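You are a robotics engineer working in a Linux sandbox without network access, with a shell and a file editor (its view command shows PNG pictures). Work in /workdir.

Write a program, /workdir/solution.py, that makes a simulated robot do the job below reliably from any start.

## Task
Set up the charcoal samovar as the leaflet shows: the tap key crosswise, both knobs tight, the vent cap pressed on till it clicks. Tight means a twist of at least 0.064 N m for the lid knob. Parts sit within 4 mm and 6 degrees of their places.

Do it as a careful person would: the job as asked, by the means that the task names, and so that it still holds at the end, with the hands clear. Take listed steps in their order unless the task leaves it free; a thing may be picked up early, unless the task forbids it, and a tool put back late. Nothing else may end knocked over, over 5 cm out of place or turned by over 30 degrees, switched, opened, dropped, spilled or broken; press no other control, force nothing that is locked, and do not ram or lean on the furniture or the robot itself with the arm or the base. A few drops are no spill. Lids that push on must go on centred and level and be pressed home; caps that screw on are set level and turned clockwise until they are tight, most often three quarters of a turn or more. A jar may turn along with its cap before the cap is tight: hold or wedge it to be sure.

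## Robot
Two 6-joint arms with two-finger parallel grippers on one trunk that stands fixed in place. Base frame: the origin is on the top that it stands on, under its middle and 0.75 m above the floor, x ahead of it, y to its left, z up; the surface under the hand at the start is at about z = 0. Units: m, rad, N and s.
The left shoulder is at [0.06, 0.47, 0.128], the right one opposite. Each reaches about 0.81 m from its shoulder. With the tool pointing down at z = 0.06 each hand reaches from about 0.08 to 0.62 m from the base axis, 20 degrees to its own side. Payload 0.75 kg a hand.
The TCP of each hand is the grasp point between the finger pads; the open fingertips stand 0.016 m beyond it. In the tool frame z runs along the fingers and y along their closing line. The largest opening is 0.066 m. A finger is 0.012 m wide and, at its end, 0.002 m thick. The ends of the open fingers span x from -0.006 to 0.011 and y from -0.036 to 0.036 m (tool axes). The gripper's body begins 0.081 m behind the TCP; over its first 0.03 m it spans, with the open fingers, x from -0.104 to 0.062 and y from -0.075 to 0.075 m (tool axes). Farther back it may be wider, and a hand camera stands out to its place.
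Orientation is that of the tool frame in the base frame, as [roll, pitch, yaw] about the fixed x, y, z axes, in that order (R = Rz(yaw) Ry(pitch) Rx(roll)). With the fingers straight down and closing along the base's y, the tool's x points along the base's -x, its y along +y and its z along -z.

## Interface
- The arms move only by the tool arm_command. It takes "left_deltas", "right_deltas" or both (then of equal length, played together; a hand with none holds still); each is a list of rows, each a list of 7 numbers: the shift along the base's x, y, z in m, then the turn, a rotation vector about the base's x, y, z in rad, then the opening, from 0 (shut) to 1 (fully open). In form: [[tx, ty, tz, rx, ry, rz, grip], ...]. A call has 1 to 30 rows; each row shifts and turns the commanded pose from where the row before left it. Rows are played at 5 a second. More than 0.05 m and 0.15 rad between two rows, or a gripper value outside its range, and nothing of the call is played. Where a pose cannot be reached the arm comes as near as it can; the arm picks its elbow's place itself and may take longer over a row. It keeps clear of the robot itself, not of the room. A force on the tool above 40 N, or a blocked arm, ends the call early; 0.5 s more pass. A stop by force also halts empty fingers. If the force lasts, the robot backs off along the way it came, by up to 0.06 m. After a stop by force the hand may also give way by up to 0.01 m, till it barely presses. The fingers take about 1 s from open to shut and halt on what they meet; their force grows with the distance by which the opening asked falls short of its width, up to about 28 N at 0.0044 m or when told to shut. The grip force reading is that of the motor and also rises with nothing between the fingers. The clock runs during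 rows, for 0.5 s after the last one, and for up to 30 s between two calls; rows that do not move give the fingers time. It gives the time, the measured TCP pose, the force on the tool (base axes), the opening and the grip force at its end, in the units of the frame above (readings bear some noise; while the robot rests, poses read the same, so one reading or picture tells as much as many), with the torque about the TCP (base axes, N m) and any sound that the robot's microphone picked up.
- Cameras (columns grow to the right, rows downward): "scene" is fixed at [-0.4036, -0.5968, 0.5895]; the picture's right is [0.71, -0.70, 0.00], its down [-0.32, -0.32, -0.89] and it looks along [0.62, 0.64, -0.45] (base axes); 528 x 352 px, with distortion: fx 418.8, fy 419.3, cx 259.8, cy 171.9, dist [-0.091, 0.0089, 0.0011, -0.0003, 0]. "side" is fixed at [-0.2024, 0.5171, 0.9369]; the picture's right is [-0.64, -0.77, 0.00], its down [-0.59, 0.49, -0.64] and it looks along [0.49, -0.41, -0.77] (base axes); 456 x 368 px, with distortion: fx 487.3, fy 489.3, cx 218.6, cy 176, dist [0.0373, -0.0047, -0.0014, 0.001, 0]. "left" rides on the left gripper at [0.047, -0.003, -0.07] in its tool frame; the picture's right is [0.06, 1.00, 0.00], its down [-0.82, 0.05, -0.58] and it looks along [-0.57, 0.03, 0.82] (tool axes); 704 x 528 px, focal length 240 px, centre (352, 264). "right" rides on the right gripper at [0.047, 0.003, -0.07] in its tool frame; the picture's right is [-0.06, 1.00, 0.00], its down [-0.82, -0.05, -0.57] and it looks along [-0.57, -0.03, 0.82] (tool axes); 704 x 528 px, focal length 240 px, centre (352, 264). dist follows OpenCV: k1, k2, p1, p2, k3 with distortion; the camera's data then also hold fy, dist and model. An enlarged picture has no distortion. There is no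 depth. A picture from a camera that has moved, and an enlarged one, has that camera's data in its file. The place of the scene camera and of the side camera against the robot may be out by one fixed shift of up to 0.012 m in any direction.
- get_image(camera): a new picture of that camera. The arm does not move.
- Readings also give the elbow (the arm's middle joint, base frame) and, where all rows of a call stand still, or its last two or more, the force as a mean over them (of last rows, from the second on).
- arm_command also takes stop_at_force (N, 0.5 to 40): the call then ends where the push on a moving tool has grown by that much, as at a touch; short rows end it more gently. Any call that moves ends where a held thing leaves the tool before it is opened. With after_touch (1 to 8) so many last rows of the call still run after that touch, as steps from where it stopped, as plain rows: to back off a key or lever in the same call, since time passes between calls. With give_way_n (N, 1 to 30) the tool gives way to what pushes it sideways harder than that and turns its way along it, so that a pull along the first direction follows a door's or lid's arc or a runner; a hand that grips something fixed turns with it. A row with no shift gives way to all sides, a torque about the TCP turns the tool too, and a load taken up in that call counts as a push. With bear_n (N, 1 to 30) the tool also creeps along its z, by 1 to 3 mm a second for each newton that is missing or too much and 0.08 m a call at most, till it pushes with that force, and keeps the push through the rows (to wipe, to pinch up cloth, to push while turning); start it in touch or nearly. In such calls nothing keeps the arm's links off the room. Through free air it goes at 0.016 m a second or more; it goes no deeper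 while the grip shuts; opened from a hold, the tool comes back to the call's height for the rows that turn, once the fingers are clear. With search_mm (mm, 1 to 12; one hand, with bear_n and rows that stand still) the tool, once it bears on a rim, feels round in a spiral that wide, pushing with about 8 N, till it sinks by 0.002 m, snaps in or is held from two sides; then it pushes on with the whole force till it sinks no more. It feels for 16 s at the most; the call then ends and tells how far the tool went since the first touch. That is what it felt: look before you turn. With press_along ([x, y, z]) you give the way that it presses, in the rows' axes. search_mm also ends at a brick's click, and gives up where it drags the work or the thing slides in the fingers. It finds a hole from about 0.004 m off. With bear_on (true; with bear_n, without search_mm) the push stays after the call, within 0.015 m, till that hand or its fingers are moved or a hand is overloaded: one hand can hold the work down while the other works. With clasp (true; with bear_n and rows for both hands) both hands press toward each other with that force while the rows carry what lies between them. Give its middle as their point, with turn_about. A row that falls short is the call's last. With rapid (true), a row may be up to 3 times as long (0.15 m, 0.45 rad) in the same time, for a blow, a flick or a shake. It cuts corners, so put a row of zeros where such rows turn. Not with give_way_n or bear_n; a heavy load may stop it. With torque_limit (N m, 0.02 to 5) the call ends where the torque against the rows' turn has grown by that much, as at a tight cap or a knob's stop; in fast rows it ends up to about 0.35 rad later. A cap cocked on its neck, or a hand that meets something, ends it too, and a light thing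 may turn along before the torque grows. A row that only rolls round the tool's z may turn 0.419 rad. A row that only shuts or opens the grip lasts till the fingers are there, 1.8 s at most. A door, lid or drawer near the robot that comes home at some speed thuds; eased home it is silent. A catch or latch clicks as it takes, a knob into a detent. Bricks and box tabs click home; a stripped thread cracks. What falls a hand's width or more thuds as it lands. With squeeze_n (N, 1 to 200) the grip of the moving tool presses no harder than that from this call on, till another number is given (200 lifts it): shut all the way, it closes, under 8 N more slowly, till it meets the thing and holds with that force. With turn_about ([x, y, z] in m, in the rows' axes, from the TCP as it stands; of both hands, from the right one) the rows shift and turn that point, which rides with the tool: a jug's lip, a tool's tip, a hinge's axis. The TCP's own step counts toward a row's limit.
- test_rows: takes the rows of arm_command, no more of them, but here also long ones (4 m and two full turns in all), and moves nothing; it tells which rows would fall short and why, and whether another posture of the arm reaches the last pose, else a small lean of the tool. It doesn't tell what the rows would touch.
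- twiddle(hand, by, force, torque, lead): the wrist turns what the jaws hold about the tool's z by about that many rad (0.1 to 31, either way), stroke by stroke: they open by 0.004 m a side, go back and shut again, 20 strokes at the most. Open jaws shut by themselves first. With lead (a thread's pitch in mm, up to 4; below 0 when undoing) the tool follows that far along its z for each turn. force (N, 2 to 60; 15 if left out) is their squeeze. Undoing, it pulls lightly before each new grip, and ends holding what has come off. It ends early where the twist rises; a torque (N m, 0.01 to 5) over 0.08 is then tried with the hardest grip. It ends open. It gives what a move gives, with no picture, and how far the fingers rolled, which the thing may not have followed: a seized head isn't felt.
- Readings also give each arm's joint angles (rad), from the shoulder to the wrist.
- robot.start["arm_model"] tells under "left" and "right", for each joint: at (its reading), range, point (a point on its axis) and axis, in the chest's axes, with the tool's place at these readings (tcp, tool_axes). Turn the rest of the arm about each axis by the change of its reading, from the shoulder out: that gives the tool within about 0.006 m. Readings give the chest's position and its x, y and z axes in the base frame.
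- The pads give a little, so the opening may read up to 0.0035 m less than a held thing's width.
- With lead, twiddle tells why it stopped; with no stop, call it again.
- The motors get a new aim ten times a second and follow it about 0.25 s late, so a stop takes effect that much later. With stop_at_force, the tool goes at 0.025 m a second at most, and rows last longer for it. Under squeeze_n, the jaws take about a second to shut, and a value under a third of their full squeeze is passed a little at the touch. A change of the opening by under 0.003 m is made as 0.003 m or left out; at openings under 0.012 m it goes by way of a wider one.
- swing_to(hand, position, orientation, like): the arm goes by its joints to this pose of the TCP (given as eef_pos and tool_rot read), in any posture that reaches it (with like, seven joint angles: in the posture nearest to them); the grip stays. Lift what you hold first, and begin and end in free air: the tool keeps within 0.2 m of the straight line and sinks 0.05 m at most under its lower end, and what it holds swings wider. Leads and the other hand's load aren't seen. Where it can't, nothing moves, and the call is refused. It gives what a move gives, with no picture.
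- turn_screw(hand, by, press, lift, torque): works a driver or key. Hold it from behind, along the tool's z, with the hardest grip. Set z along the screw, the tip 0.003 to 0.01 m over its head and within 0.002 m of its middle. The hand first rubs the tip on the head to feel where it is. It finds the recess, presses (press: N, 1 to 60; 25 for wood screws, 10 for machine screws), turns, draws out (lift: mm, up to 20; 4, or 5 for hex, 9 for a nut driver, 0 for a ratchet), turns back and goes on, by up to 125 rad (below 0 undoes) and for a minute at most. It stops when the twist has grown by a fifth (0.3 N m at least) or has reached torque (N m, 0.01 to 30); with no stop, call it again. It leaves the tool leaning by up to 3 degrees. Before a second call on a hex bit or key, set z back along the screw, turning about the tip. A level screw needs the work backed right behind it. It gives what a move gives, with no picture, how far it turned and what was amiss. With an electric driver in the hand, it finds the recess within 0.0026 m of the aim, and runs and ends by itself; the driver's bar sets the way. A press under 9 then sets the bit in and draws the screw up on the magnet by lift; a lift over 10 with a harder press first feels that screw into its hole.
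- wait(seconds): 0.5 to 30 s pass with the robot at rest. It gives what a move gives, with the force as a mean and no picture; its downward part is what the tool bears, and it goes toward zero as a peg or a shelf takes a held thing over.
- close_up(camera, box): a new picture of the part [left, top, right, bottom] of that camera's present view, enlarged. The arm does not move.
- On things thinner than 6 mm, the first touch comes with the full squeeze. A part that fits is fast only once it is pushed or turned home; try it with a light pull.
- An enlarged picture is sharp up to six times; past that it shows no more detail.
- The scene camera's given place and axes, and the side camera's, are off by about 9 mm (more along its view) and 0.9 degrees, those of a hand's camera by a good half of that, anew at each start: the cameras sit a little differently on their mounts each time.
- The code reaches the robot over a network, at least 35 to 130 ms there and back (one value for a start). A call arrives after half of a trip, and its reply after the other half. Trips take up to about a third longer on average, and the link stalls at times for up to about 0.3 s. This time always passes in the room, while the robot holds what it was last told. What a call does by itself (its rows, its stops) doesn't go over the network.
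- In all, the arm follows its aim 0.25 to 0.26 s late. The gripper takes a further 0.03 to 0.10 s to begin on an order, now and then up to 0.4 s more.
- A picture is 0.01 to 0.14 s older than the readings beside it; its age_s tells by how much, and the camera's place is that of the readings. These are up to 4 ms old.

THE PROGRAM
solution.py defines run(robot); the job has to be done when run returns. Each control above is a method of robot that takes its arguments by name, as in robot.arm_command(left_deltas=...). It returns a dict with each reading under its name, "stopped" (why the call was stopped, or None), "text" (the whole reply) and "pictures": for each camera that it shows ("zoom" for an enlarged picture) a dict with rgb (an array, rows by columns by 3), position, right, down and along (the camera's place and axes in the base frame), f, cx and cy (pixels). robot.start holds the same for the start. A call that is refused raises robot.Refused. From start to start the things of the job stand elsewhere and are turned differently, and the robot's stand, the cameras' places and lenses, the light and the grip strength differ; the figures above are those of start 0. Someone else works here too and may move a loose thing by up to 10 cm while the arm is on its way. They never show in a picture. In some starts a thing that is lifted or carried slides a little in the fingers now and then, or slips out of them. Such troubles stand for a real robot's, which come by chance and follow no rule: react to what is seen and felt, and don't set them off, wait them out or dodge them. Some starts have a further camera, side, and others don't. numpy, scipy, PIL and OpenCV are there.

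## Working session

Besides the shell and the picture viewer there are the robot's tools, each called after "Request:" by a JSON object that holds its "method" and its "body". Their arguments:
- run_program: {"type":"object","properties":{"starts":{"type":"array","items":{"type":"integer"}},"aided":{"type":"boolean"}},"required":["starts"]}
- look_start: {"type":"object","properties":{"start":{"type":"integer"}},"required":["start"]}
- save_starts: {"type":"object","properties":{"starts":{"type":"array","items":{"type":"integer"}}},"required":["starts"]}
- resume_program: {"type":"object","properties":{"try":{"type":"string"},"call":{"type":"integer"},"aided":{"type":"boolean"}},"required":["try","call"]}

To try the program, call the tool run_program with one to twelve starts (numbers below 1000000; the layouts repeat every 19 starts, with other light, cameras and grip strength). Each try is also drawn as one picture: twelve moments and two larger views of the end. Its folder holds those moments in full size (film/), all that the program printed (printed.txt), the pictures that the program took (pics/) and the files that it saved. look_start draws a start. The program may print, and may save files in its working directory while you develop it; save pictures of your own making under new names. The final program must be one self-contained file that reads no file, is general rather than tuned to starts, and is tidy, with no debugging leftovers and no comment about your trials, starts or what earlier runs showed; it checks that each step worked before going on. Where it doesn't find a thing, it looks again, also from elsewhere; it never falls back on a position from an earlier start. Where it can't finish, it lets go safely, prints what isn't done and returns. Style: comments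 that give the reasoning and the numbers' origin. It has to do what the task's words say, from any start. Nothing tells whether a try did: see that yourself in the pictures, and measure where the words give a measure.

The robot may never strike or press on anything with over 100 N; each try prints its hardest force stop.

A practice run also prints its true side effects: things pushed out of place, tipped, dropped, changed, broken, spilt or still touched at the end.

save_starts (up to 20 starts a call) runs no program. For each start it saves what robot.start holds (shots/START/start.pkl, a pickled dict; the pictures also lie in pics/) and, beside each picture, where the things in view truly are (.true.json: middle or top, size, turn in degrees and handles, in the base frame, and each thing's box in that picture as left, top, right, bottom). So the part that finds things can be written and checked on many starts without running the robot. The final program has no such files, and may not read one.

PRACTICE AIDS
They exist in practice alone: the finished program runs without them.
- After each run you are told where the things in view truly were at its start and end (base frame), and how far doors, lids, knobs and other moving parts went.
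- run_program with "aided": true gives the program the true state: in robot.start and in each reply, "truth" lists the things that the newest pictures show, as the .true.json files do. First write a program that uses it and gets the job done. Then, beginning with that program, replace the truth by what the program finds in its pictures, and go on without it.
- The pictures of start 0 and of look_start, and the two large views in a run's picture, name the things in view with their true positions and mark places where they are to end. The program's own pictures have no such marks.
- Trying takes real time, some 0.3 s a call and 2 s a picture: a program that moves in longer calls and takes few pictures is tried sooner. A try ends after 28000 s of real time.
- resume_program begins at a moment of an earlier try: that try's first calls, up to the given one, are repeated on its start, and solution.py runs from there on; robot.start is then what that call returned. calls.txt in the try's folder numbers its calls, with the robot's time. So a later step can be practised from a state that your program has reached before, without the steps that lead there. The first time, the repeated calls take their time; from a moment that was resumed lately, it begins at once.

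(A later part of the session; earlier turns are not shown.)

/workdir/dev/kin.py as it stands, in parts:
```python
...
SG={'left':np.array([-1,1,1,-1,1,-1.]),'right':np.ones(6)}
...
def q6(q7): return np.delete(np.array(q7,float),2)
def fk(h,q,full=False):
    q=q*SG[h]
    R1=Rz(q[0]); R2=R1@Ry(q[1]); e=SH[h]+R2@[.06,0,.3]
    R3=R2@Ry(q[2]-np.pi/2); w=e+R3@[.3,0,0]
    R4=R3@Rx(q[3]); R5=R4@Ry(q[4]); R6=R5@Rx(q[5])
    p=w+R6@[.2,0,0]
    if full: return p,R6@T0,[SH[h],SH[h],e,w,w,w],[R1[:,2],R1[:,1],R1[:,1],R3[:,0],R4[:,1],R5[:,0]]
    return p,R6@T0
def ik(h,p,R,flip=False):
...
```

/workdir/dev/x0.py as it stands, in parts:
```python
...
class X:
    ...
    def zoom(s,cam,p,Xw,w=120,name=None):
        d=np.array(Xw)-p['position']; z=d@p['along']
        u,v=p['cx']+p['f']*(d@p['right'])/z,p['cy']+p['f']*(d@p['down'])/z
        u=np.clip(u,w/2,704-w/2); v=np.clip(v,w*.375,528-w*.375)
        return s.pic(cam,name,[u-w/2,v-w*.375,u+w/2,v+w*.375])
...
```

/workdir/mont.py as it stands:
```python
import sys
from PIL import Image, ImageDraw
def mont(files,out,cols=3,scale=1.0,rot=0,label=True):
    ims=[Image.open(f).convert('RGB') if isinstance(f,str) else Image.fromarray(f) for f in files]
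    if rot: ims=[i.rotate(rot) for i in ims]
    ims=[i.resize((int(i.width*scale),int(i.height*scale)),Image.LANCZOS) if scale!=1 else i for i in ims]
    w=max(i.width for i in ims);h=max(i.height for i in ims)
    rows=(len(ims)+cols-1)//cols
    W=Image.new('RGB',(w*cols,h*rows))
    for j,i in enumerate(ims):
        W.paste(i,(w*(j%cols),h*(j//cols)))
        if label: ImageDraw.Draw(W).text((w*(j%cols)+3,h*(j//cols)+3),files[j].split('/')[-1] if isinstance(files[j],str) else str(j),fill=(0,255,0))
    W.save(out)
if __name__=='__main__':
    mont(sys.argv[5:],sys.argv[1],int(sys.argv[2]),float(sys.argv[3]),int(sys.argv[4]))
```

Request:
{"method": "run_program", "body": {"starts": [5,7], "aided": true}}

```text
start 5: the program ran to its end; ended at 211 s after 125 calls; force stops 0; side effects: none; picture: runs/006_start5/film.png
truly, at the start (base frame, m): tap key middle [0.23, 0.1, 0.041], turned -90.0 degrees; ring lid middle [0.385, 0.197, 0.023], turned -90.0 degrees; samovar crown middle [0.247, 0.253, 0.028], turned 134.0 degrees; small teapot middle [0.459, -0.309, 0.046], turned 124.0 degrees; small teapot lid middle [0.271, -0.252, 0.024], turned -46.0 degrees; lid knob middle [0.093, -0.189, 0.013], turned -136.0 degrees; lid knob middle [0.199, -0.188, 0.02], turned -32.0 degrees; steam vent cap middle [0.28, -0.18, 0.016], turned -48.0 degrees; charcoal samovar middle [0.319, -0.025, 0.125], turned -90.0 degrees; tea board middle [0.325, -0.025, 0.017], turned -90.0 degrees; charcoal samovar leaflet middle [0.59, 0.275, 0.133], turned -90.0 degrees
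truly, at the end (base frame, m): tap key middle [0.23, 0.1, 0.041], turned -90.0 degrees; ring lid middle [0.385, 0.197, 0.023], turned -90.0 degrees; samovar crown middle [0.247, 0.253, 0.028], turned 134.0 degrees; small teapot middle [0.459, -0.309, 0.046], turned 124.0 degrees; small teapot lid middle [0.271, -0.252, 0.024], turned -46.0 degrees; lid knob middle [0.093, -0.189, 0.013], turned -136.0 degrees; lid knob middle [0.199, -0.188, 0.02], turned -32.0 degrees; steam vent cap middle [0.28, -0.18, 0.016], turned -48.0 degrees
0659 0.0
right to [ 0.3239 -0.1293  0.3121] err mm [-1.1299  0.2916  1.3737] deg [-1.14    1.7856 -0.0613] F [-7.7, -8.9, -8.8] gap 0.0659 0.1
right to [ 0.2682 -0.2844  0.3195] err mm [1.8854 5.2108 2.3436] deg [0.3704 1.652  0.7676] F [4.8, 5.6, 5.3] gap 0.0659 0.1
right to [ 0.3243 -0.3136  0.3167] err mm [-1.5976  0.5818  3.701 ] deg [ 0.1386  1.4847 -0.4664] F [-8.9, -4.4, -8.2] gap 0.0659 0.1
right to [ 0.2071 -0.1765  0.1811] err mm [-1.3209 -0.8417  4.918 ] deg [ 0.1307 -0.1971 -0.5272] F [2.1, 2.9, 4.1] gap 0.0659 0.1
right to [ 0.3777 -0.2134  0.2596] err mm [-0.5606  1.2091 -2.8554] deg [-1.6495  2.0322 -0.1609] F [3.8, 6.8, 2.8] gap 0.0659 0.0
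right to [ 0.1365 -0.1532  0.2902] err mm [0.3614 1.8593 1.1373] deg [-0.3885  0.2918 -0.0177] F [4.4, 5.6, 4.7] gap 0.0659 0.2
right to [ 0.1014 -0.3314  0.2931] err mm [-1.121   1.8809  3.2743] deg [ 0.1173  0.6356 -0.2157] F [1.5, 2.5, -4.3] gap 0.0659 0.1
right to [ 0.4271 -0.0712  0.3064] err mm [-3.7874 -0.684  -0.8245] deg [-1.6662  1.8744 -0.2145] F [-9.4, -9.0, -6.7] gap 0.0659 0.2
right to [ 0.1587 -0.2229  0.3361] err mm [-1.4025  4.5091  3.2231] deg [-1.7163  0.8318  0.1008] F [2.3, 6.3, 5.1] gap 0.0659 0.0
right to [ 0.3221 -0.1906  0.2669] err mm [-4.0878 -0.164   2.2006] deg [-0.3258  1.5944  0.5221] F [-6.8, -6.1, -6.9] gap 0.0659 0.0
right to [ 0.2472 -0.2022  0.1792] err mm [-0.1413 -0.6837  0.6162] deg [-0.9498  1.8498  0.3237] F [5.7, 7.3, 2.8] gap 0.0659 0.0
right to [ 0.1994 -0.3279  0.33  ] err mm [-1.4257  0.7661  1.3467] deg [0.4282 0.8138 0.1981] F [0.3, 2.5, -2.9] gap 0.0659 0.1
right to [ 0.1098 -0.241   0.1636] err mm [-2.2883 -0.8396  7.58  ] deg [0.8836 0.662  0.212 ] F [-2.2, -0.5, 5.9] gap 0.0659 0.1
right to [ 0.3169 -0.2209  0.2675] err mm [-3.8052  0.2419  2.9993] deg [0.7015 0.3273 0.1426] F [-7.4, -5.7, -6.2] gap 0.0659 0.1
right to [ 0.1089 -0.2562  0.3564] err mm [ 0.1451  4.9489 -1.1068] deg [-0.3671 -0.0598  0.0774] F [0.9, 0.7, -5.8] gap 0.0659 0.1
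right to [ 0.3143 -0.2329  0.3107] err mm [-2.6353 -0.5286  7.5735] deg [0.4115 1.0774 0.0035] F [0.5, 2.0, 5.3] gap 0.0659 0.1
right to [ 0.2026 -0.2613  0.1893] err mm [-0.9017 -0.1692  3.1035] deg [-0.2009  0.1299 -0.0809] F [5.9, 5.7, 3.6] gap 0.0659 0.0
right to [ 0.3519 -0.286   0.1381] err mm [-2.9773  0.0331  7.3773] deg [-0.4522  1.6933 -0.4249] F [-0.9, 0.7, 5.0] gap 0.0659 0.1
right to [ 0.2364 -0.4902  0.3708] err mm [-2.566  -0.9488  5.5342] deg [ 0.3055 -0.5976  0.1864] F [-4.7, 2.1, -9.1] gap 0.0659 0.0

start 7: the program ran to its end; ended at 215 s after 125 calls; force stops 0; side effects: none; picture: runs/006_start7/film.png
truly, at the start (base frame, m): tap key middle [0.223, 0.175, 0.039], turned -54.0 degrees; ring lid middle [0.343, 0.27, 0.023], turned -7.0 degrees; samovar crown middle [0.162, 0.318, 0.028], turned -153.0 degrees; small teapot middle [0.309, -0.235, 0.046], turned -114.0 degrees; small teapot lid middle [0.171, -0.225, 0.024], turned 8.0 degrees; lid knob middle [0.165, -0.07, 0.024], turned -90.0 degrees; lid knob middle [0.053, -0.151, 0.013], turned 5.0 degrees; steam vent cap middle [0.225, -0.1, 0.019], turned -90.0 degrees; charcoal samovar middle [0.269, 0.025, 0.125], turned -90.0 degrees; tea board middle [0.275, 0.025, 0.017], turned -90.0 degrees; charcoal samovar leaflet middle [0.539, 0.295, 0.133], turned -90.0 degrees
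truly, at the end (base frame, m): tap key middle [0.223, 0.175, 0.039], turned -54.0 degrees; ring lid middle [0.343, 0.27, 0.023], turned -7.0 degrees; samovar crown middle [0.162, 0.318, 0.028], turned -153.0 degrees; small teapot middle [0.309, -0.235, 0.046], turned -114.0 degrees; small teapot lid middle [0.171, -0.225, 0.024], turned 8.0 degrees; lid knob middle [0.165, -0.07, 0.024], turned -90.0 degrees; lid knob middle [0.053, -0.151, 0.013], turned 5.0 degrees; steam vent cap middle [0.225, -0.1, 0.019], turned -90.0 degrees; charcoal samovar leaflet middle [0.539, 0.295, 0.133], turned -90.0 degrees; scrap tray middle [0.035, 0.695, 0.014], turned -90.0 degrees
 [ 0.1131 -0.2125  0.3192] err mm [-1.7958 -4.2207  4.0953] deg [-0.1259  1.1107  0.7636] F [0.0, -5.4, -7.5] gap 0.0659 0.1
right to [ 0.2046 -0.1112  0.2937] err mm [-2.282  -4.1675  2.5254] deg [0.4389 0.6225 0.8328] F [-2.2, -7.5, -4.1] gap 0.0659 0.0
right to [ 0.2166 -0.271   0.2276] err mm [-2.561  -1.3051  4.5459] deg [-1.2031  1.8064  0.7762] F [3.0, 5.7, 3.7] gap 0.0659 0.0
right to [ 0.182  -0.1339  0.3519] err mm [-1.5938 -2.9597  4.1915] deg [-0.5849  1.5983  0.9394] F [-1.8, -9.2, -8.9] gap 0.0659 0.1
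right to [ 0.1584 -0.2255  0.1751] err mm [-2.6271 -3.1831  3.929 ] deg [-2.0233  1.6265  0.8167] F [2.8, 7.6, 3.6] gap 0.0659 0.1
right to [ 0.3848 -0.2737  0.2173] err mm [-5.3079 -1.4067  3.555 ] deg [0.4577 1.6199 0.7667] F [-6.8, -2.8, -5.3] gap 0.0659 0.0
right to [ 0.1484 -0.2513  0.2647] err mm [-2.1294 -1.1045  2.5827] deg [ 0.3793 -0.1572  0.325 ] F [3.4, 5.9, 2.4] gap 0.0659 0.1
right to [ 0.1956 -0.0592  0.289 ] err mm [-3.5884 -2.8805  3.0791] deg [ 0.0643 -1.0785  0.4578] F [-4.4, -11.7, -6.7] gap 0.0659 0.1
right to [ 0.415  -0.2787  0.342 ] err mm [-3.0654 -3.3227  2.5242] deg [0.1725 1.7045 1.1676] F [-7.7, -2.2, -7.7] gap 0.0659 0.0
right to [ 0.137  -0.279   0.2502] err mm [-1.937  -0.5067  5.9113] deg [ 1.1496 -0.387   0.4301] F [3.6, 5.0, 4.3] gap 0.0659 0.0
right to [ 0.3911 -0.1911  0.2159] err mm [-5.7336 -1.9108  2.9059] deg [ 0.5864  1.5828 -0.1534] F [-11.7, -8.0, -6.1] gap 0.0659 0.0
right to [ 0.19   -0.1348  0.3369] err mm [ 0.4923  2.0602 -5.2195] deg [-0.8779  0.3081  0.3171] F [0.7, 1.3, -4.8] gap 0.0659 0.0
right to [ 0.3449 -0.332   0.2155] err mm [-3.734  -1.6683  8.8468] deg [-0.3784  1.7642  0.2194] F [0.1, -0.1, 3.8] gap 0.0659 0.1
right to [ 0.1642 -0.1731  0.2713] err mm [-1.6507 -5.201   4.4766] deg [1.0324 0.3383 0.5845] F [-1.7, -8.0, -6.3] gap 0.0659 0.0
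right to [ 0.2254 -0.0731  0.3413] err mm [-2.7808 -0.8325  3.9657] deg [ 0.3026 -0.6766  0.642 ] F [-6.0, -13.0, -10.9] gap 0.0659 0.1
right to [ 0.3278 -0.2649  0.2484] err mm [ 0.0091 -2.6953  2.3374] deg [0.2372 1.6267 1.3706] F [6.0, 4.0, 1.6] gap 0.0659 0.1
right to [ 0.2733 -0.3179  0.3367] err mm [-3.3544 -4.5799  5.9783] deg [1.1393 1.3633 0.0978] F [-4.4, -3.9, -6.5] gap 0.0659 0.1
right to [ 0.2722 -0.246   0.2528] err mm [-1.4757 -2.524   2.3067] deg [-0.0694  1.7177  0.7672] F [6.0, 4.5, 4.2] gap 0.0659 0.0
right to [ 0.2077 -0.4866  0.3197] err mm [-3.7581 -2.2893  6.9225] deg [ 0.6107 -1.1661  0.1462] F [-4.2, 2.3, -7.4] gap 0.0659 0.0
```

```bash
cd /workdir; ls runs; cut -c1-200 runs/006*/printed.txt | head -20
```

```text
002_start1
003_start5
004_start5
005_start5
006_start5
006_start7
right to [ 0.25 -0.47  0.32] err mm [ 2.8 -0.1  2. ] deg [ 0.3777 -0.0003 -0.0913] F [7.0, 1.2, 5.8] gap 0.0659 0.0
left to [0.44   0.2605 0.295 ] err mm [-1.2487  0.9321 -2.5473] deg [ 0.145   2.5949 -0.457 ] F [-5.6, 1.4, -4.2] gap 0.0659 0.1
left to [0.3704 0.2024 0.1902] err mm [ 0.1199  1.7188 -5.1   ] deg [2.1426 2.419  0.1472] F [8.9, -5.3, 1.3] gap 0.0659 0.0
left to [0.3092 0.1784 0.3474] err mm [-2.4839  3.1408  3.4641] deg [1.2358 1.0555 0.2124] F [-3.5, 6.9, -8.2] gap 0.0659 0.0
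left to [0.3211 0.3324 0.2061] err mm [-0.9208  1.8853  8.2232] deg [-0.0071  0.9369 -0.2887] F [0.3, -0.3, 3.5] gap 0.0659 0.0
left to [0.2488 0.1981 0.2419] err mm [-2.297   4.0224  0.2398] deg [ 0.495   2.1261 -0.2707] F [-3.1, 3.2, -4.1] gap 0.0659 0.2
left to [0.1135 0.2059 0.1437] err mm [-0.72    3.2387  3.9935] deg [-0.2657  0.8011 -0.0381] F [8.4, -4.3, 0.0] gap 0.0659 0.1
left to [0.3385 0.2125 0.2699] err mm [-4.2168  3.573   4.9865] deg [ 0.8644  1.9091 -0.1653] F [-4.0, 2.5, 0.1] gap 0.0659 0.0
left to [0.1832 0.3088 0.3535] err mm [1.3401 0.342  1.0948] deg [ 0.549   1.5357 -1.0342] F [0.3, -3.7, -4.9] gap 0.0659 0.0
left to [0.2113 0.2512 0.221 ] err mm [-0.9661  3.988   5.8181] deg [-0.5518  0.9861  0.1473] F [-3.4, 6.4, -4.4] gap 0.0659 0.1
left to [0.1631 0.2058 0.2717] err mm [ 0.6376  0.8388 -3.3854] deg [0.8416 1.3414 0.1335] F [2.8, -0.8, -5.6] gap 0.0659 0.0
left to [0.3336 0.3155 0.3353] err mm [-0.8615  2.0816 -0.0398] deg [-0.086   2.301  -0.6385] F [-2.8, 0.4, -3.3] gap 0.0659 0.1
left to [0.2614 0.282  0.2812] err mm [-0.2579  1.2783  2.7215] deg [1.9138 2.1312 0.4222] F [5.2, -4.1, 6.7] gap 0.0659 0.0
left to [0.154  0.2086 0.1287] err mm [-1.3043  3.8164  8.9591] deg [-0.8147  0.4534 -0.4101] F [0.6, 1.1, 4.7] gap 0.0659 0.0
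left to [0.1899 0.1081 0.2659] err mm [-3.2935  5.2942  3.6815] deg [-0.4293 -0.039   0.4282] F [-2.6, 7.4, -4.7] gap 0.0659 0.1
left to [0.2559 0.1765 0.2354] err mm [-4.6429  3.2615  4.6175] deg [-0.92    0.6138  0.3891] F [-6.4, 6.8, -5.7] gap 0.0659 0.0
left to [0.2724 0.0815 0.3158] err mm [-1.8443  2.9768  3.3473] deg [-0.509   0.758   0.1331] F [-6.0, 13.2, -11.2] gap 0.0659 0.0
left to [0.176  0.2574 0.2835] err mm [ 0.9727 -2.1141  2.1784] deg [-0.0613  0.4085 -0.1016] F [4.9, -8.0, 5.0] gap 0.0659 0.2
left to [0.1769 0.1351 0.3269] err mm [-2.2765  3.5703  4.7873] deg [ 0.0878 -0.3883 -0.0073] F [-2.0, 7.9, -8.6] gap 0.0659 0.0
left to [0.3732 0.3349 0.3329] err mm [-4.8978  3.3177  4.5933] deg [0.5285 2.0804 0.0698] F [-8.4, 2.9, -6.8] gap 0.0659 0.1
```

```bash
cd /workdir; cat > dev/sfm.py <<'E'
import sys,pickle,cv2,numpy as np,scipy.sparse as sp,scipy.sparse.linalg as spl
from kin import *
np.set_printoptions(precision=4,suppress=True,linewidth=200)
def cam(p): return np.c_[p['right'],p['down'],p['along']],np.array(p['position'])
def ortho(R): u,_,v=np.linalg.svd(R); return u@v
def skew(v):
    S=np.zeros(v.shape[:-1]+(3,3)); S[...,0,1]=-v[...,2];S[...,0,2]=v[...,1];S[...,1,0]=v[...,2];S[...,1,2]=-v[...,0];S[...,2,0]=-v[...,1];S[...,2,1]=v[...,0]; return S
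def main(run):
    L=[e for e in pickle.load(open(run+'/log.pkl','rb')) if e['box'] is None and e['cam'] in('left','right')]
    M={}
    for h in('left','right'):
        g=np.array([e['pic']['rgb'].max(2) for e in L if e['cam']==h])
        m=(np.percentile(g,60,axis=0)<75).astype(np.uint8); M[h]=1-cv2.dilate(cv2.morphologyEx(m,cv2.MORPH_OPEN,np.ones((5,5))),np.ones((13,13)))
    sift=cv2.SIFT_create(1500,contrastThreshold=.03); K=[];De=[]
    for e in L:
        k,d=sift.detectAndCompute(cv2.cvtColor(e['pic']['rgb'],cv2.COLOR_RGB2GRAY),M[e['cam']])
        K.append((np.array([a.pt for a in k])-.25+.5-[352,264])/239.8); d=np.sqrt(d/d.sum(1,keepdims=True)); De.append(d)
    Rs=np.array([ortho(cam(e['pic'])[0]) for e in L]); ts=np.array([cam(e['pic'])[1] for e in L]); n=len(L)
    par={}
    def find(a):
        while par.setdefault(a,a)!=a: par[a]=par[par[a]]; a=par[a]
        return a
    for i in range(n):
        for j in range(i):
            S=De[i]@De[j].T; b=S.argmax(1); s1=S.max(1); mut=S.argmax(0)[b]==np.arange(len(b)); S[np.arange(len(b)),b]=0
            ok=mut&(np.sqrt(np.maximum(1-s1,0))<.78*np.sqrt(1-S.max(1)))
            a=np.where(ok)[0]; b=b[ok]
            if len(a)<15: continue
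            E,inl=cv2.findEssentialMat(K[i][a],K[j][b],np.eye(3),cv2.RANSAC,.999,.8/240)
            if E is None or inl.sum()<14: continue
            R1,R2,_=cv2.decomposeEssentialMat(E[:3]); Rp=Rs[j].T@Rs[i]
            if min(Ro.from_matrix(R@Rp.T).magnitude() for R in(R1,R2))>12*D: continue
            for u,v in zip(a[inl[:,0]>0],b[inl[:,0]>0]): par[find((i,u))]=find((j,v))
    T={}
    for a in list(par): T.setdefault(find(a),[]).append(a)
    T=[t for t in T.values() if len(t)>=3 and len({a[0] for a in t})==len(t)]
    ci=np.array([a[0] for t in T for a in t]); pi=np.array([k for k,t in enumerate(T) for a in t]); uv=np.array([K[a[0]][a[1]] for t in T for a in t])
    print(len(T),'tracks',len(ci),'obs; per cam',np.bincount(ci,minlength=n))
    # points as direction + inverse depth about centre c
    c=ts.mean(0); ray=np.einsum('nij,nj->ni',Rs[ci],np.c_[uv,np.ones(len(uv))]); ray/=np.linalg.norm(ray,axis=1)[:,None]
    P=np.zeros((len(T),4))
    for k in range(len(T)):
        s=pi==k; A=skew(ray[s]); A=np.concatenate([A,-(A@(ts[ci[s]]-c)[:,:,None])],2).reshape(-1,4); v=np.linalg.svd(A)[2][-1]
        if ((v[:3]-v[3]*(ts[ci[s]]-c))*ray[s]).sum()<0: v=-v
        P[k]=v
    R0,t0=Rs.copy(),ts.copy(); m=len(T); f=1.
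    for it,sc in enumerate([30,20,10,10,5,5,3,3,2,2,1,1,1,.7,.7,.5,.5,.5,.5,.5,.5,.5,.5,.5]):
        Xw=P[pi,:3]-P[pi,3:]*(ts[ci]-c); Xc=np.einsum('nji,nj->ni',Rs[ci],Xw); z=Xc[:,2]; bad=z<.05*np.linalg.norm(Xc,axis=1); z=np.where(bad,1,z)
        r=(f*Xc[:,:2]/z[:,None]-uv)*240; e=np.linalg.norm(r,axis=1); w=np.where(bad,0,1/np.sqrt(1+(e/sc)**2))/sc
        if it>14: w*=e<2
        Jp=np.zeros((len(z),2,3)); Jp[:,0,0]=Jp[:,1,1]=1/z; Jp[:,:,2]=-Xc[:,:2]/z[:,None]**2; Jp=240*Jp@Rs[ci].transpose(0,2,1)
        Jc=np.concatenate([Jp@skew(Xw),-Jp*P[pi,3,None,None]],2); JP=np.concatenate([Jp,-(Jp@(ts[ci]-c)[:,:,None])],2)
        J=np.concatenate([Jc,JP],2)*w[:,None,None]; cols=np.c_[ci[:,None]*6+np.arange(6),6*n+pi[:,None]*4+np.arange(4)]
        J=sp.csr_matrix((J.ravel(),np.repeat(cols[:,None],2,1).ravel(),np.arange(0,J.size+1,10)),shape=(2*len(z),6*n+4*m))
        pw=np.tile([1/.15]*3+[1/.05]*3,n); pr=np.c_[Ro.from_matrix(Rs@R0.transpose(0,2,1)).as_rotvec(),ts-t0].ravel()
        H=J.T@J+sp.diags(np.r_[pw**2,np.full(4*m,1.)]); g=J.T@(r*w[:,None]).ravel(); g[:6*n]+=pw**2*pr
        d=-spl.spsolve(H.tocsc(),g); dc=d[:6*n].reshape(n,6); Rs=Ro.from_rotvec(dc[:,:3]).as_matrix()@Rs; ts=ts+dc[:,3:]; P+=d[6*n:].reshape(m,4); P/=np.linalg.norm(P,axis=1)[:,None]
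    print('median err',np.median(e),'inl',(e<1).mean()); good=np.bincount(ci[e<1],minlength=n); print(good)
    pickle.dump(dict(R=Rs,t=ts,P=P,c=c,good=good,ci=ci,pi=pi,uv=uv,e=e),open(run+'/sfm.pkl','wb'))
    for i in range(0,n,3): print(L[i]['cam'][0],good[i],Ro.from_matrix(Rs[i]@R0[i].T).as_rotvec()/D,(ts[i]-t0[i])*1e3)
if __name__=='__main__': main(sys.argv[1])
E
cd dev; (time python3 sfm.py ../runs/006_start5) 2>&1 | tail -40 & python3 sfm.py ../runs/006_start7 > /tmp/o7; wait; head -8 /tmp/o7
```

```text
2012 tracks 10285 obs; per cam [206 264  97 152  70 158  28 229 332  92 167 246  61  41 307 203 339 258 314 229 224  18  92  29 276 378 377  48 307  62 333  25  69 213 192 214 194 215 254  90  86 105  26 119 163 211 136  93 179
 178 177 184 113 136  88 152  27 245  91 216  87  70]
median err 0.2477668384615354 inl 0.876130286825474
[189 231  75 129  49 131  21 197 289  78 142 217  50  37 274 178 307 233 283 202 195  17  85  26 250 348 349  41 282  54 295  19  55 183 171 194 164 184 232  75  72  88  23 101 126 191 117  75 154
 158 158 149  97 120  69 126  23 228  81 196  78  50]
l 189 [-0.5765 -1.4193 -2.3149] [-0.4869 -0.1423 -5.0115]
l 129 [ 0.9503 -2.2436 -2.4481] [-6.2176 -5.0229 -1.2103]
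l 21 [ 0.5973 -4.349  -1.7201] [-12.3443   1.8953 -10.9697]
l 78 [-0.8168 -1.2315 -3.7535] [-1.5464 -5.1555 -6.281 ]
l 50 [ 1.2056 -2.3847 -2.7918] [-9.706  -4.6371 -2.6184]
l 178 [-0.3046 -2.0057 -3.4206] [-1.2756 -0.7385 -6.0875]
l 283 [-1.037  -2.1705 -2.1996] [-1.2649  0.6693 -2.3862]
l 17 [ 2.5873 -2.9941 -1.3721] [-16.594    1.6491  -4.6688]
l 250 [ 0.0903 -3.9188 -1.6252] [-4.7608  2.4855 -7.4619]
l 41 [-1.9044 -3.2145 -3.9979] [-17.5961  -8.3917   6.4598]
l 295 [ 0.3642 -2.6123 -2.3358] [ 1.6301  0.4119 -3.9261]
r 183 [1.566  1.4175 0.241 ] [ 8.7351  7.9656 -3.1906]
r 164 [1.4595 3.418  1.1785] [-4.676   3.5741 10.5463]
r 75 [0.9461 0.5222 0.6686] [ 7.15    2.4122 -1.7817]
r 23 [0.6045 0.5514 0.9707] [17.1394  8.5547 -5.3995]
r 191 [1.2945 1.2482 1.2191] [8.6076 1.4957 5.2493]
r 154 [1.7824 2.0455 2.5053] [3.1654 5.7603 3.6513]
r 149 [1.9148 1.677  1.1617] [ 6.0421 10.0447 -2.6375]
r 69 [ 1.3287  1.5165 -0.0007] [ 3.8635 -0.6431  2.7832]
r 228 [0.9941 1.1651 0.5464] [4.3751 1.5517 0.8102]
r 78 [1.1998 1.8726 0.3817] [-1.4527 -2.0964  9.2118]

real	6m24.397s
user	6m16.128s
sys	0m6.663s
2286 tracks 10756 obs; per cam [169 232 157 119 267 336  50 166  98 171  62 168 278 189 153  65 146 250 226 385  66 266 208 113 197 145 366   0  24 196  50  51 204 205  45  83 171 274  61 287 279  35 104 236 191 236 224 185 166
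 193 180 167 218 196 103 201  53 217 187 224 220 242]
median err 0.23022903393609684 inl 0.8842506507995538
[155 207 144 104 246 312  42 142  75 151  51 158 259 168 137  53 126 219 204 357  54 242 182  93 177 126 348   0  20 176  38  46 173 175  38  68 149 250  56 249 242  27  91 201 168 213 190 157 148
 175 160 147 189 171  83 182  45 195 164 196 194 203]
l 155 [-0.6337  3.1218 -1.5586] [-0.1081  1.0338  7.5003]
l 104 [-0.5758  2.6076 -0.5054] [0.6003 2.5632 4.2335]
l 42 [ 1.7398  2.9935 -0.0627] [ 4.1086 -0.776   0.0957]
```

```bash
cd /workdir/dev; cat > errfit.py <<'E'
import sys,pickle,numpy as np
from kin import *
from sfm import cam,ortho
from scipy.optimize import least_squares
np.set_printoptions(precision=3,suppress=True,linewidth=200)
def rv(v): return Ro.from_rotvec(v).as_matrix()
def grav(h,q):
    p,R,J,A=fk(h,q,True)
    ms=[(.79,(J[1]+J[2])/2+.27*(J[2]-J[1]),1),(.32,J[2]+.4*(J[3]-J[2]),2),(.41,J[2]+.85*(J[3]-J[2]),3),(.115,J[3]+.046*R[:,2],4),(.85,p+R@[-.012,0,-.095],5)]
    return np.array([sum(A[j]@np.cross(c-J[j],[0,0,-9.81*m]) for m,c,k in ms if k>=j) for j in range(6)])
for run in sys.argv[1:]:
    L=[e for e in pickle.load(open(run+'/log.pkl','rb')) if e['box'] is None]; S=pickle.load(open(run+'/sfm.pkl','rb'))
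    for h in('left','right'):
        I=[i for i,e in enumerate(L) if e['cam']==h and S['good'][i]>70]
        Q=[];C=[]
        for i in I:
            Rc,pc=cam(L[i]['pic']); Rc=ortho(Rc)
            Rm=rv([-.4908,-.4618,1.4599] if h=='left' else [-.4695,-.4983,1.5747]); pm=np.array([.0473,-.0028 if h=='left' else .003,-.07 if h=='left' else -.0704])
            R=Rc@Rm.T; q=ik(h,pc-R@pm,R); 
            Q.append(q)
        G=np.array([grav(h,q) for q in Q])
        def res(x,mode,raw=False):
            out=[]
            for q,g,i in zip(Q,G,I):
                dq=x[13:19]+(x[19:25]*g if mode>0 else 0)+(x[25:31]*np.tanh(g/.05) if mode>1 else 0)
                p,R=fk(h,q+SG[h]*dq)
                Rc=R@rv(x[7:10])@Rm; pc=p+R@(pm+x[10:13])
                Rt=rv(x[:3])@S['R'][i]; pt=rv(x[:3])@S['t'][i]*(1+x[6])+x[3:6]
                out.append(np.r_[Ro.from_matrix(Rt@Rc.T).as_rotvec()/D,(pt-pc)*1e3])
            out=np.array(out)
            return out if raw else np.r_[(out/[.1,.1,.1,1,1,1]).ravel(),x/.1]
        for mode in range(3):
            r=least_squares(res,np.zeros(31),args=(mode,),loss='soft_l1'); x=r.x; o=res(x,mode,True)
            print(run[-6:],h,mode,len(I),'rms',np.sqrt((o**2).mean(0)))
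            if mode>0: print('   glob',x[:3]/D,x[3:7]*1e3,'mount',x[7:10]/D,x[10:13]*1e3,'\n   off',x[13:19]/D,'k',x[19:25]/D,'play',x[25:31]/D)
E
python3 errfit.py ../runs/006_start5 ../runs/006_start7
```

```text
start5 left 0 23 rms [0.06  0.072 0.04  0.398 0.274 0.218]
start5 left 1 23 rms [0.037 0.062 0.033 0.423 0.346 0.285]
   glob [ 1.084 -2.474 -0.618] [26.817 13.462 -2.677 -4.68 ] mount [-0.274 -0.131  1.979] [-2.708  4.075 -5.277] 
   off [-0.206 -0.076 -0.413  3.614 -1.924  1.992] k [ 0.     0.027  0.123  0.117 -0.166  0.702] play [0. 0. 0. 0. 0. 0.]
start5 left 2 23 rms [0.037 0.059 0.033 0.427 0.335 0.276]
   glob [ 1.069 -2.481 -0.593] [27.076 13.383 -2.397 -4.88 ] mount [-0.278 -0.136  1.977] [-2.72   4.076 -5.326] 
   off [-0.184 -0.03  -0.227  3.611 -1.92   1.99 ] k [-0.     0.023  0.127 -0.053 -0.237  1.489] play [ 0.    -0.03  -0.227  0.03   0.032 -0.055]
start5 right 0 25 rms [0.041 0.036 0.045 0.331 0.3   0.412]
start5 right 1 25 rms [0.043 0.034 0.041 0.327 0.319 0.37 ]
   glob [ 1.319 -2.603 -0.614] [13.456 12.657 -4.852 -4.565] mount [0.252 0.1   0.399] [ 3.945 -2.024 -3.258] 
   off [ 0.864  0.017  0.456  0.824 -2.92   0.393] k [ 0.     0.008 -0.09   0.027  0.084 -0.237] play [0. 0. 0. 0. 0. 0.]
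start5 right 2 25 rms [0.042 0.034 0.041 0.327 0.319 0.369]
   glob [ 1.325 -2.606 -0.605] [13.407 12.647 -4.786 -4.606] mount [0.252 0.1   0.397] [ 3.939 -2.031 -3.264] 
   off [ 0.869  0.077  0.231  0.827 -2.923  0.391] k [-0.     0.008 -0.091  0.029  0.056 -0.404] play [ 0.    -0.065  0.231 -0.002  0.015  0.012]
start7 left 0 24 rms [0.041 0.044 0.043 0.337 0.311 0.304]
start7 left 1 24 rms [0.036 0.038 0.04  0.363 0.308 0.326]
   glob [ 0.102  0.357 -0.225] [-11.802   2.      0.426   1.359] mount [-0.254 -0.272  0.613] [ 3.56   0.397 -2.966] 
   off [ 0.501  0.077  0.107 -3.506  1.819  0.615] k [-0.     0.014 -0.075  0.027  0.127 -0.1  ] play [0. 0. 0. 0. 0. 0.]
start7 left 2 24 rms [0.033 0.037 0.039 0.365 0.316 0.319]
   glob [ 0.102  0.359 -0.227] [-11.837   1.99    0.412   1.383] mount [-0.252 -0.276  0.612] [ 3.555  0.394 -2.948] 
   off [ 0.499  0.073 -0.004 -3.506  1.825  0.614] k [ 0.     0.017 -0.049 -0.018  0.072  1.663] play [-0.    -0.006 -0.004  0.02   0.018 -0.125]
start7 right 0 25 rms [0.027 0.022 0.016 0.238 0.552 0.359]
start7 right 1 25 rms [0.026 0.024 0.016 0.235 0.542 0.351]
   glob [-0.16   0.203 -0.009] [3.616 3.009 2.777 1.62 ] mount [-0.277 -0.441 -0.767] [-3.837  1.972  1.628] 
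   off [ 0.305 -0.017  0.033 -1.819 -0.788 -0.76 ] k [-0.    -0.004 -0.021  0.028 -0.05   0.052] play [0. 0. 0. 0. 0. 0.]
start7 right 2 25 rms [0.026 0.024 0.016 0.235 0.541 0.35 ]
   glob [-0.16   0.203 -0.009] [3.617 3.01  2.763 1.627] mount [-0.277 -0.441 -0.767] [-3.837  1.973  1.63 ] 
   off [ 0.304 -0.008  0.017 -1.819 -0.789 -0.761] k [ 0.    -0.004 -0.02   0.024 -0.05  -0.088] play [-0.    -0.008  0.017  0.001  0.     0.01 ]
```

```bash
cd /workdir/dev; cat > errfit2.py <<'E'
import sys,pickle,numpy as np
from kin import *
from sfm import cam,ortho
from scipy.optimize import least_squares
np.set_printoptions(precision=3,suppress=True,linewidth=200)
def rv(v): return Ro.from_rotvec(v).as_matrix()
RM={'left':rv([-.4908,-.4618,1.4599]),'right':rv([-.4695,-.4983,1.5747])}; PM={'left':np.array([.0473,-.0028,-.07]),'right':np.array([.0473,.003,-.0704])}
for run in sys.argv[1:]:
    L=[e for e in pickle.load(open(run+'/log.pkl','rb')) if e['box'] is None]; S=pickle.load(open(run+'/sfm.pkl','rb'))
    I=[i for i,e in enumerate(L) if S['good'][i]>90]
    for src in ('cam','eef','joint'):
        Q=[]
        for i in I:
            h=L[i]['cam']; r=L[i]['read']
            if src=='cam': Rc,pc=cam(L[i]['pic']); R=ortho(Rc)@RM[h].T; q=ik(h,pc-R@PM[h],R)
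            if src=='eef': q=ik(h,np.array(r[h+'_eef_pos']),Ro.from_euler('xyz',r[h+'_tool_rot']).as_matrix())
            if src=='joint': q=q6(r[h+'_joint angles'])
            Q.append(q)
        def res(x,raw=False):
            out=[]
            for q,i in zip(Q,I):
                h=L[i]['cam']; y=x[7:19] if h=='left' else x[19:]
                p,R=fk(h,q+y[:6]); Rc=R@rv(y[6:9])@RM[h]; pc=p+R@(PM[h]+y[9:])
                Rt=rv(x[:3])@S['R'][i]; pt=rv(x[:3])@S['t'][i]*(1+x[6])+x[3:6]
                out.append(np.r_[Ro.from_matrix(Rt@Rc.T).as_rotvec()/D,(pt-pc)*1e3])
            out=np.array(out)
            return out if raw else np.r_[(out/[.03,.03,.03,.3,.3,.3]).ravel(),x[[15,27]]/.005]
        r=least_squares(res,np.zeros(31),loss='soft_l1'); x=r.x; o=res(x,True)
        print(run[-6:],src,len(I),'rms',np.sqrt((o**2).mean(0)),'scale',x[6])
        for y in(x[7:19],x[19:]): print('    off',y[:6]/D,'mount',y[6:9]/D,y[9:]*1e3)
        if src=='eef': pickle.dump(x,open(run+'/cal.pkl','wb'))
E
python3 errfit2.py ../runs/006_start5 ../runs/006_start7
```

```text
start5 cam 39 rms [0.059 0.062 0.043 0.365 0.32  0.422] scale -0.0027958777948836333
    off [ 1.067  0.259  0.15  -3.724 -2.126 -4.048] mount [-0.317 -0.092 -0.   ] [-2.675  2.673 -5.052]
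    off [-0.044  0.228 -0.094  0.827 -2.843  0.8  ] mount [ 0.252  0.105 -0.   ] [ 4.078 -2.452 -3.254]
start5 eef 39 rms [0.063 0.063 0.065 0.396 0.321 0.318] scale -0.00306219242996406
    off [ 1.061  0.261  0.132 -3.754 -2.143 -4.014] mount [-0.309 -0.084  0.   ] [-2.779  2.512 -4.851]
    off [-0.007  0.264 -0.233  0.789 -2.772  0.804] mount [ 0.264  0.135 -0.   ] [ 4.051 -2.523 -2.785]
start5 joint 39 rms [0.081 0.093 0.065 0.41  0.317 0.39 ] scale -0.0032973323796717554
    off [ 1.089  0.219  0.232 -3.757 -2.164 -3.945] mount [-0.296 -0.118 -0.   ] [-2.828  2.506 -5.435]
    off [-0.015  0.172 -0.105  0.836 -2.822  0.816] mount [0.262 0.116 0.   ] [ 4.03  -2.475 -3.268]
start7 cam 47 rms [0.069 0.047 0.035 0.405 0.562 0.356] scale -0.0010105374130724401
    off [-1.545 -0.049 -0.286  3.499  1.894 -1.261] mount [-0.24  -0.305 -0.   ] [ 3.676 -0.118 -4.068]
    off [ 1.1   -0.186  0.077 -1.779 -0.826 -1.512] mount [-0.284 -0.449  0.   ] [-4.013  2.38   2.041]
start7 eef 47 rms [0.074 0.051 0.051 0.327 0.55  0.363] scale -0.0009943055223779463
    off [-1.572 -0.032 -0.301  3.507  1.871 -1.271] mount [-0.226 -0.264  0.   ] [ 3.565 -0.213 -3.926]
    off [ 1.153 -0.186  0.086 -1.823 -0.866 -1.463] mount [-0.281 -0.39  -0.   ] [-3.992  2.244  2.169]
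start7 joint 47 rms [0.096 0.061 0.048 0.394 0.55  0.46 ] scale -0.0008776916630129159
    off [-1.565 -0.078 -0.278  3.488  1.928 -1.21 ] mount [-0.221 -0.312 -0.   ] [ 3.51  -0.174 -4.053]
    off [ 1.089 -0.276  0.178 -1.785 -0.89  -1.508] mount [-0.316 -0.451 -0.   ] [-3.954  2.38   2.247]
```

```bash
cd /workdir/dev; cat > cal1.py <<'E'
import sys,pickle,numpy as np,cv2,time,os
from kin import *
from sfm import cam,ortho,skew
from scipy.optimize import least_squares
np.set_printoptions(precision=3,suppress=True,linewidth=200)
def rv(v): return Ro.from_rotvec(v).as_matrix()
RM={'left':rv([-.4908,-.4618,1.4599]),'right':rv([-.4695,-.4983,1.5747])}; PM={'left':np.array([.0473,-.0028,-.07]),'right':np.array([.0473,.003,-.0704])}
def getq(e,src):
    h=e['cam']; r=e['read']
    if src=='cam': Rc,pc=cam(e['pic']); R=ortho(Rc)@RM[h].T; return ik(h,pc-R@PM[h],R)
    if src=='eef': return ik(h,np.array(r[h+'_eef_pos']),Ro.from_euler('xyz',r[h+'_tool_rot']).as_matrix())
    if src=='joint': return q6(r[h+'_joint angles'])
    return (getq(e,'cam')+getq(e,'eef'))/2
def campose(x,h,q):
    y=x[:12] if h=='left' else x[12:24]
    p,R=fk(h,q+y[:6]); return R@rv(y[6:9])@RM[h],p+R@(PM[h]+y[9:])
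if __name__=='__main__':
  for run in sys.argv[1:]:
    L=[e for e in pickle.load(open(run+'/log.pkl','rb')) if e['box'] is None]; S=pickle.load(open(run+'/sfm.pkl','rb'))
    ok=S['e']<1.5; ci,pi,uv=S['ci'][ok],S['pi'][ok],S['uv'][ok]
    A=[];B=[]
    for k in np.unique(pi):
        s=np.where(pi==k)[0]
        for a in range(len(s)):
            for b in range(max(0,a-4),a): A.append(s[a]);B.append(s[b])
    A=np.array(A);B=np.array(B)
    for src,intr in(('cam',0),('eef',0),('joint',0),('avg',0),('avg',1)):
        Q=[getq(e,src) for e in L]
        def res(x):
            C=[campose(x,e['cam'],q) for e,q in zip(L,Q)]; R=np.array([c[0] for c in C]); t=np.array([c[1] for c in C])
            u=uv*(1+x[24]+x[25]*(uv**2).sum(1))[:,None]+x[26:28] if intr else uv
            ray=np.einsum('nij,nj->ni',R[ci],np.c_[u,np.ones(len(uv))]); a,b=ray[A],ray[B]; T=t[ci[A]]-t[ci[B]]
            na=np.cross(T,b); nb=np.cross(T,a)
            ga=np.einsum('nji,nj->ni',R[ci[A]],na)[:,:2]; gb=np.einsum('nji,nj->ni',R[ci[B]],nb)[:,:2]
            return np.r_[240*(a*na).sum(1)/np.sqrt((ga**2).sum(1)+(gb**2).sum(1)),x[[8,20]]/.001,x[24:]*.01]
        x=np.r_[pickle.load(open(run+'/cal.pkl','rb'))[7:],0,0,0,0]
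        r=least_squares(res,x,loss='cauchy',f_scale=.4,x_scale=.01); x=r.x
        print(run[-6:],src,len(A),'med',np.median(abs(r.fun)),'cost',r.cost,x[24:]*240)
        for y in(x[:12],x[12:24]): print('    off',y[:6]/D,'mount',y[6:9]/D,y[9:]*1e3)
        if src=='avg' and not intr: pickle.dump(x,open(run+'/cal1.pkl','wb'))
E
time python3 cal1.py ../runs/006_start5 ../runs/006_start7
```

```text
start5 cam 19219 med 0.25729366074347704 cost 907.847830632093 [0. 0. 0. 0.]
    off [ 1.158  0.18   0.043 -3.618 -2.103 -3.989] mount [-0.296 -0.104 -0.   ] [-2.999  2.603 -4.603]
    off [-0.015  0.088  0.052  0.813 -2.906  0.762] mount [ 0.246  0.091 -0.   ] [ 3.693 -2.586 -2.826]
start5 eef 19219 med 0.2797317355335287 cost 1020.6568435053765 [0. 0. 0. 0.]
    off [ 1.146  0.126  0.115 -3.661 -2.082 -3.955] mount [-0.265 -0.083 -0.   ] [-2.843  2.612 -4.674]
    off [-0.01   0.097  0.027  0.772 -2.899  0.689] mount [0.259 0.103 0.   ] [ 3.665 -2.854 -2.516]
start5 joint 19219 med 0.3916680347612671 cost 1353.5377458874177 [0. 0. 0. 0.]
    off [ 1.261  0.312  0.038 -3.668 -2.156 -3.884] mount [-0.298 -0.094  0.   ] [-3.279  2.447 -4.984]
    off [-0.076 -0.046  0.251  0.799 -2.978  0.817] mount [ 0.251  0.086 -0.   ] [ 3.358 -2.512 -2.96 ]
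start5 avg 19219 med 0.2512032651271923 cost 922.6778182034318 [0. 0. 0. 0.]
    off [ 1.149  0.147  0.083 -3.64  -2.089 -3.968] mount [-0.278 -0.094 -0.   ] [-2.91   2.608 -4.645]
    off [-0.011  0.092  0.037  0.794 -2.9    0.723] mount [ 0.251  0.099 -0.   ] [ 3.669 -2.74  -2.691]
start5 avg 19219 med 0.25160541499140077 cost 917.5445880398626 [-0.348 -0.125 -0.06  -0.042]
    off [ 1.131  0.151  0.081 -3.639 -2.088 -3.966] mount [-0.286 -0.097  0.   ] [-2.59   2.614 -5.186]
    off [-0.014  0.118  0.008  0.79  -2.893  0.714] mount [0.245 0.094 0.   ] [ 4.064 -2.678 -3.385]
start7 cam 18591 med 0.2231026472354166 cost 740.9482970609401 [0. 0. 0. 0.]
    off [-1.722  0.177 -0.407  3.498  1.911 -1.274] mount [-0.26 -0.27  0.  ] [ 3.566 -0.177 -3.136]
    off [ 1.023  0.027 -0.001 -1.801 -0.876 -1.506] mount [-0.285 -0.387 -0.   ] [-4.318  2.491  2.353]Traceback (most recent call last):
  File "/workdir/dev/cal1.py", line 37, in <module>
    r=least_squares(res,x,loss='cauchy',f_scale=.4,x_scale=.01); x=r.x
    return func(*args, **kwargs)
    vector_fun = VectorFunction(
        fun_wrapped,
    ...<6 lines>...
        workers=workers
    )
    self._update_fun()
    ~~~~~~~~~~~~~~~~^^
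    self.f = self.fun_wrapped(xp_copy(self.x))
             ~~~~~~~~~~~~~~~~^^^^^^^^^^^^^^^^^
    return np.atleast_1d(self.fun(x))
                         ~~~~~~~~^^^
    return self.f(x, *self.args, **self.kwargs)
           ~~~~~~^^^^^^^^^^^^^^^^^^^^^^^^^^^^^^
  File "/workdir/dev/cal1.py", line 30, in res
    C=[campose(x,e['cam'],q) for e,q in zip(L,Q)]; R=np.array([c[0] for c in C]); t=np.array([c[1] for c in C])
       ~~~~~~~^^^^^^^^^^^^^^
  File "/workdir/dev/cal1.py", line 16, in campose
    p,R=fk(h,q+y[:6]); return R@rv(y[6:9])@RM[h],p+R@(PM[h]+y[9:])
             ~^~~~~~
TypeError: unsupported operand type(s) for +: 'NoneType' and 'float'

real	0m11.719s
user	0m17.157s
sys	0m0.239s
```

```bash
cd /workdir/dev; cat > vw.py <<'E'
import sys,pickle,numpy as np,cv2
sys.path.insert(0,'/workdir')
from cal1 import *
from mont import mont
from PIL import Image
class V:
    def __init__(s,e,x):
        h=e['cam']; p=e['pic']; s.rgb=p['rgb']; s.f=p['f']; s.c=np.array([p['cx'],p['cy']])-.5; s.e=e
        if h in('left','right'):
            q=getq(e,'cam'); s.R,s.t=campose(x,h,q); y=x[:12] if h=='left' else x[12:24]; s.tool=fk(h,q+y[:6])
        else: s.R,s.t=cam(p)
    def pr(s,P):
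        c=(np.asarray(P,float)-s.t)@s.R; return s.c+s.f*c[...,:2]/np.maximum(c[...,2:],1e-4)
    def ray(s,uv):
        d=np.r_[(np.array(uv)-s.c)/s.f,1]; return s.R@d/np.linalg.norm(d)
    def warp(s,o,a,b,ra,rb,res=.0002,grid=.01):
        u=np.arange(ra[0],ra[1],res); v=np.arange(rb[1],rb[0],-res)
        P=np.array(o)+u[None,:,None]*np.array(a)+v[:,None,None]*np.array(b); uv=s.pr(P).astype(np.float32)
        im=cv2.remap(s.rgb,uv[...,0],uv[...,1],cv2.INTER_CUBIC)
        if grid:
            ov=im.copy()
            for g in np.arange(np.ceil(ra[0]/grid),ra[1]/grid)*grid:
                k=int(round((g-ra[0])/res)); cv2.line(ov,(k,0),(k,len(v)),(0,255,255),1); cv2.putText(im,'%d'%round(g*1e3),(k+1,10),0,.35,(0,255,0))
            for g in np.arange(np.ceil(rb[0]/grid),rb[1]/grid)*grid:
                k=int(round((rb[1]-g)/res)); cv2.line(ov,(0,k),(len(u),k),(0,255,255),1); cv2.putText(im,'%d'%round(g*1e3),(1,k-1),0,.35,(0,255,0))
            im=cv2.addWeighted(im,.65,ov,.35,0)
        return im
    def side(s,o,ra,rb,res=.0002,grid=.01):
        d=np.array(o)-s.t; a=np.array([d[1],-d[0],0]); return s.warp([o[0],o[1],0],a/np.linalg.norm(a),[0,0,1],ra,rb,res,grid)
    def top(s,o,r,res=.0002,grid=.01): return s.warp(o,[0,-1,0],[1,0,0],(-r,r),(-r,r),res,grid)
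def load(run,cal='../runs/006_start5/cal1.pkl'):
    x=pickle.load(open(cal,'rb')); return [V(e,x) for e in pickle.load(open(run+'/log.pkl','rb'))]
E
python3 - <<'E'
from vw import *
Vs=load('../runs/006_start5')
ims=[]
for c in ([.175,.285,.008],[.175,-.335,.008],[.475,.285,.008]):
    n=0
    for v in Vs:
        uv=v.pr(c)
        if 20<uv[0]<684 and 20<uv[1]<200 and n<6: ims.append(v.top(c,.02,.0002)); n+=1
mont(ims,'../v/a.png',6)
E
```

```text
(no output)
```

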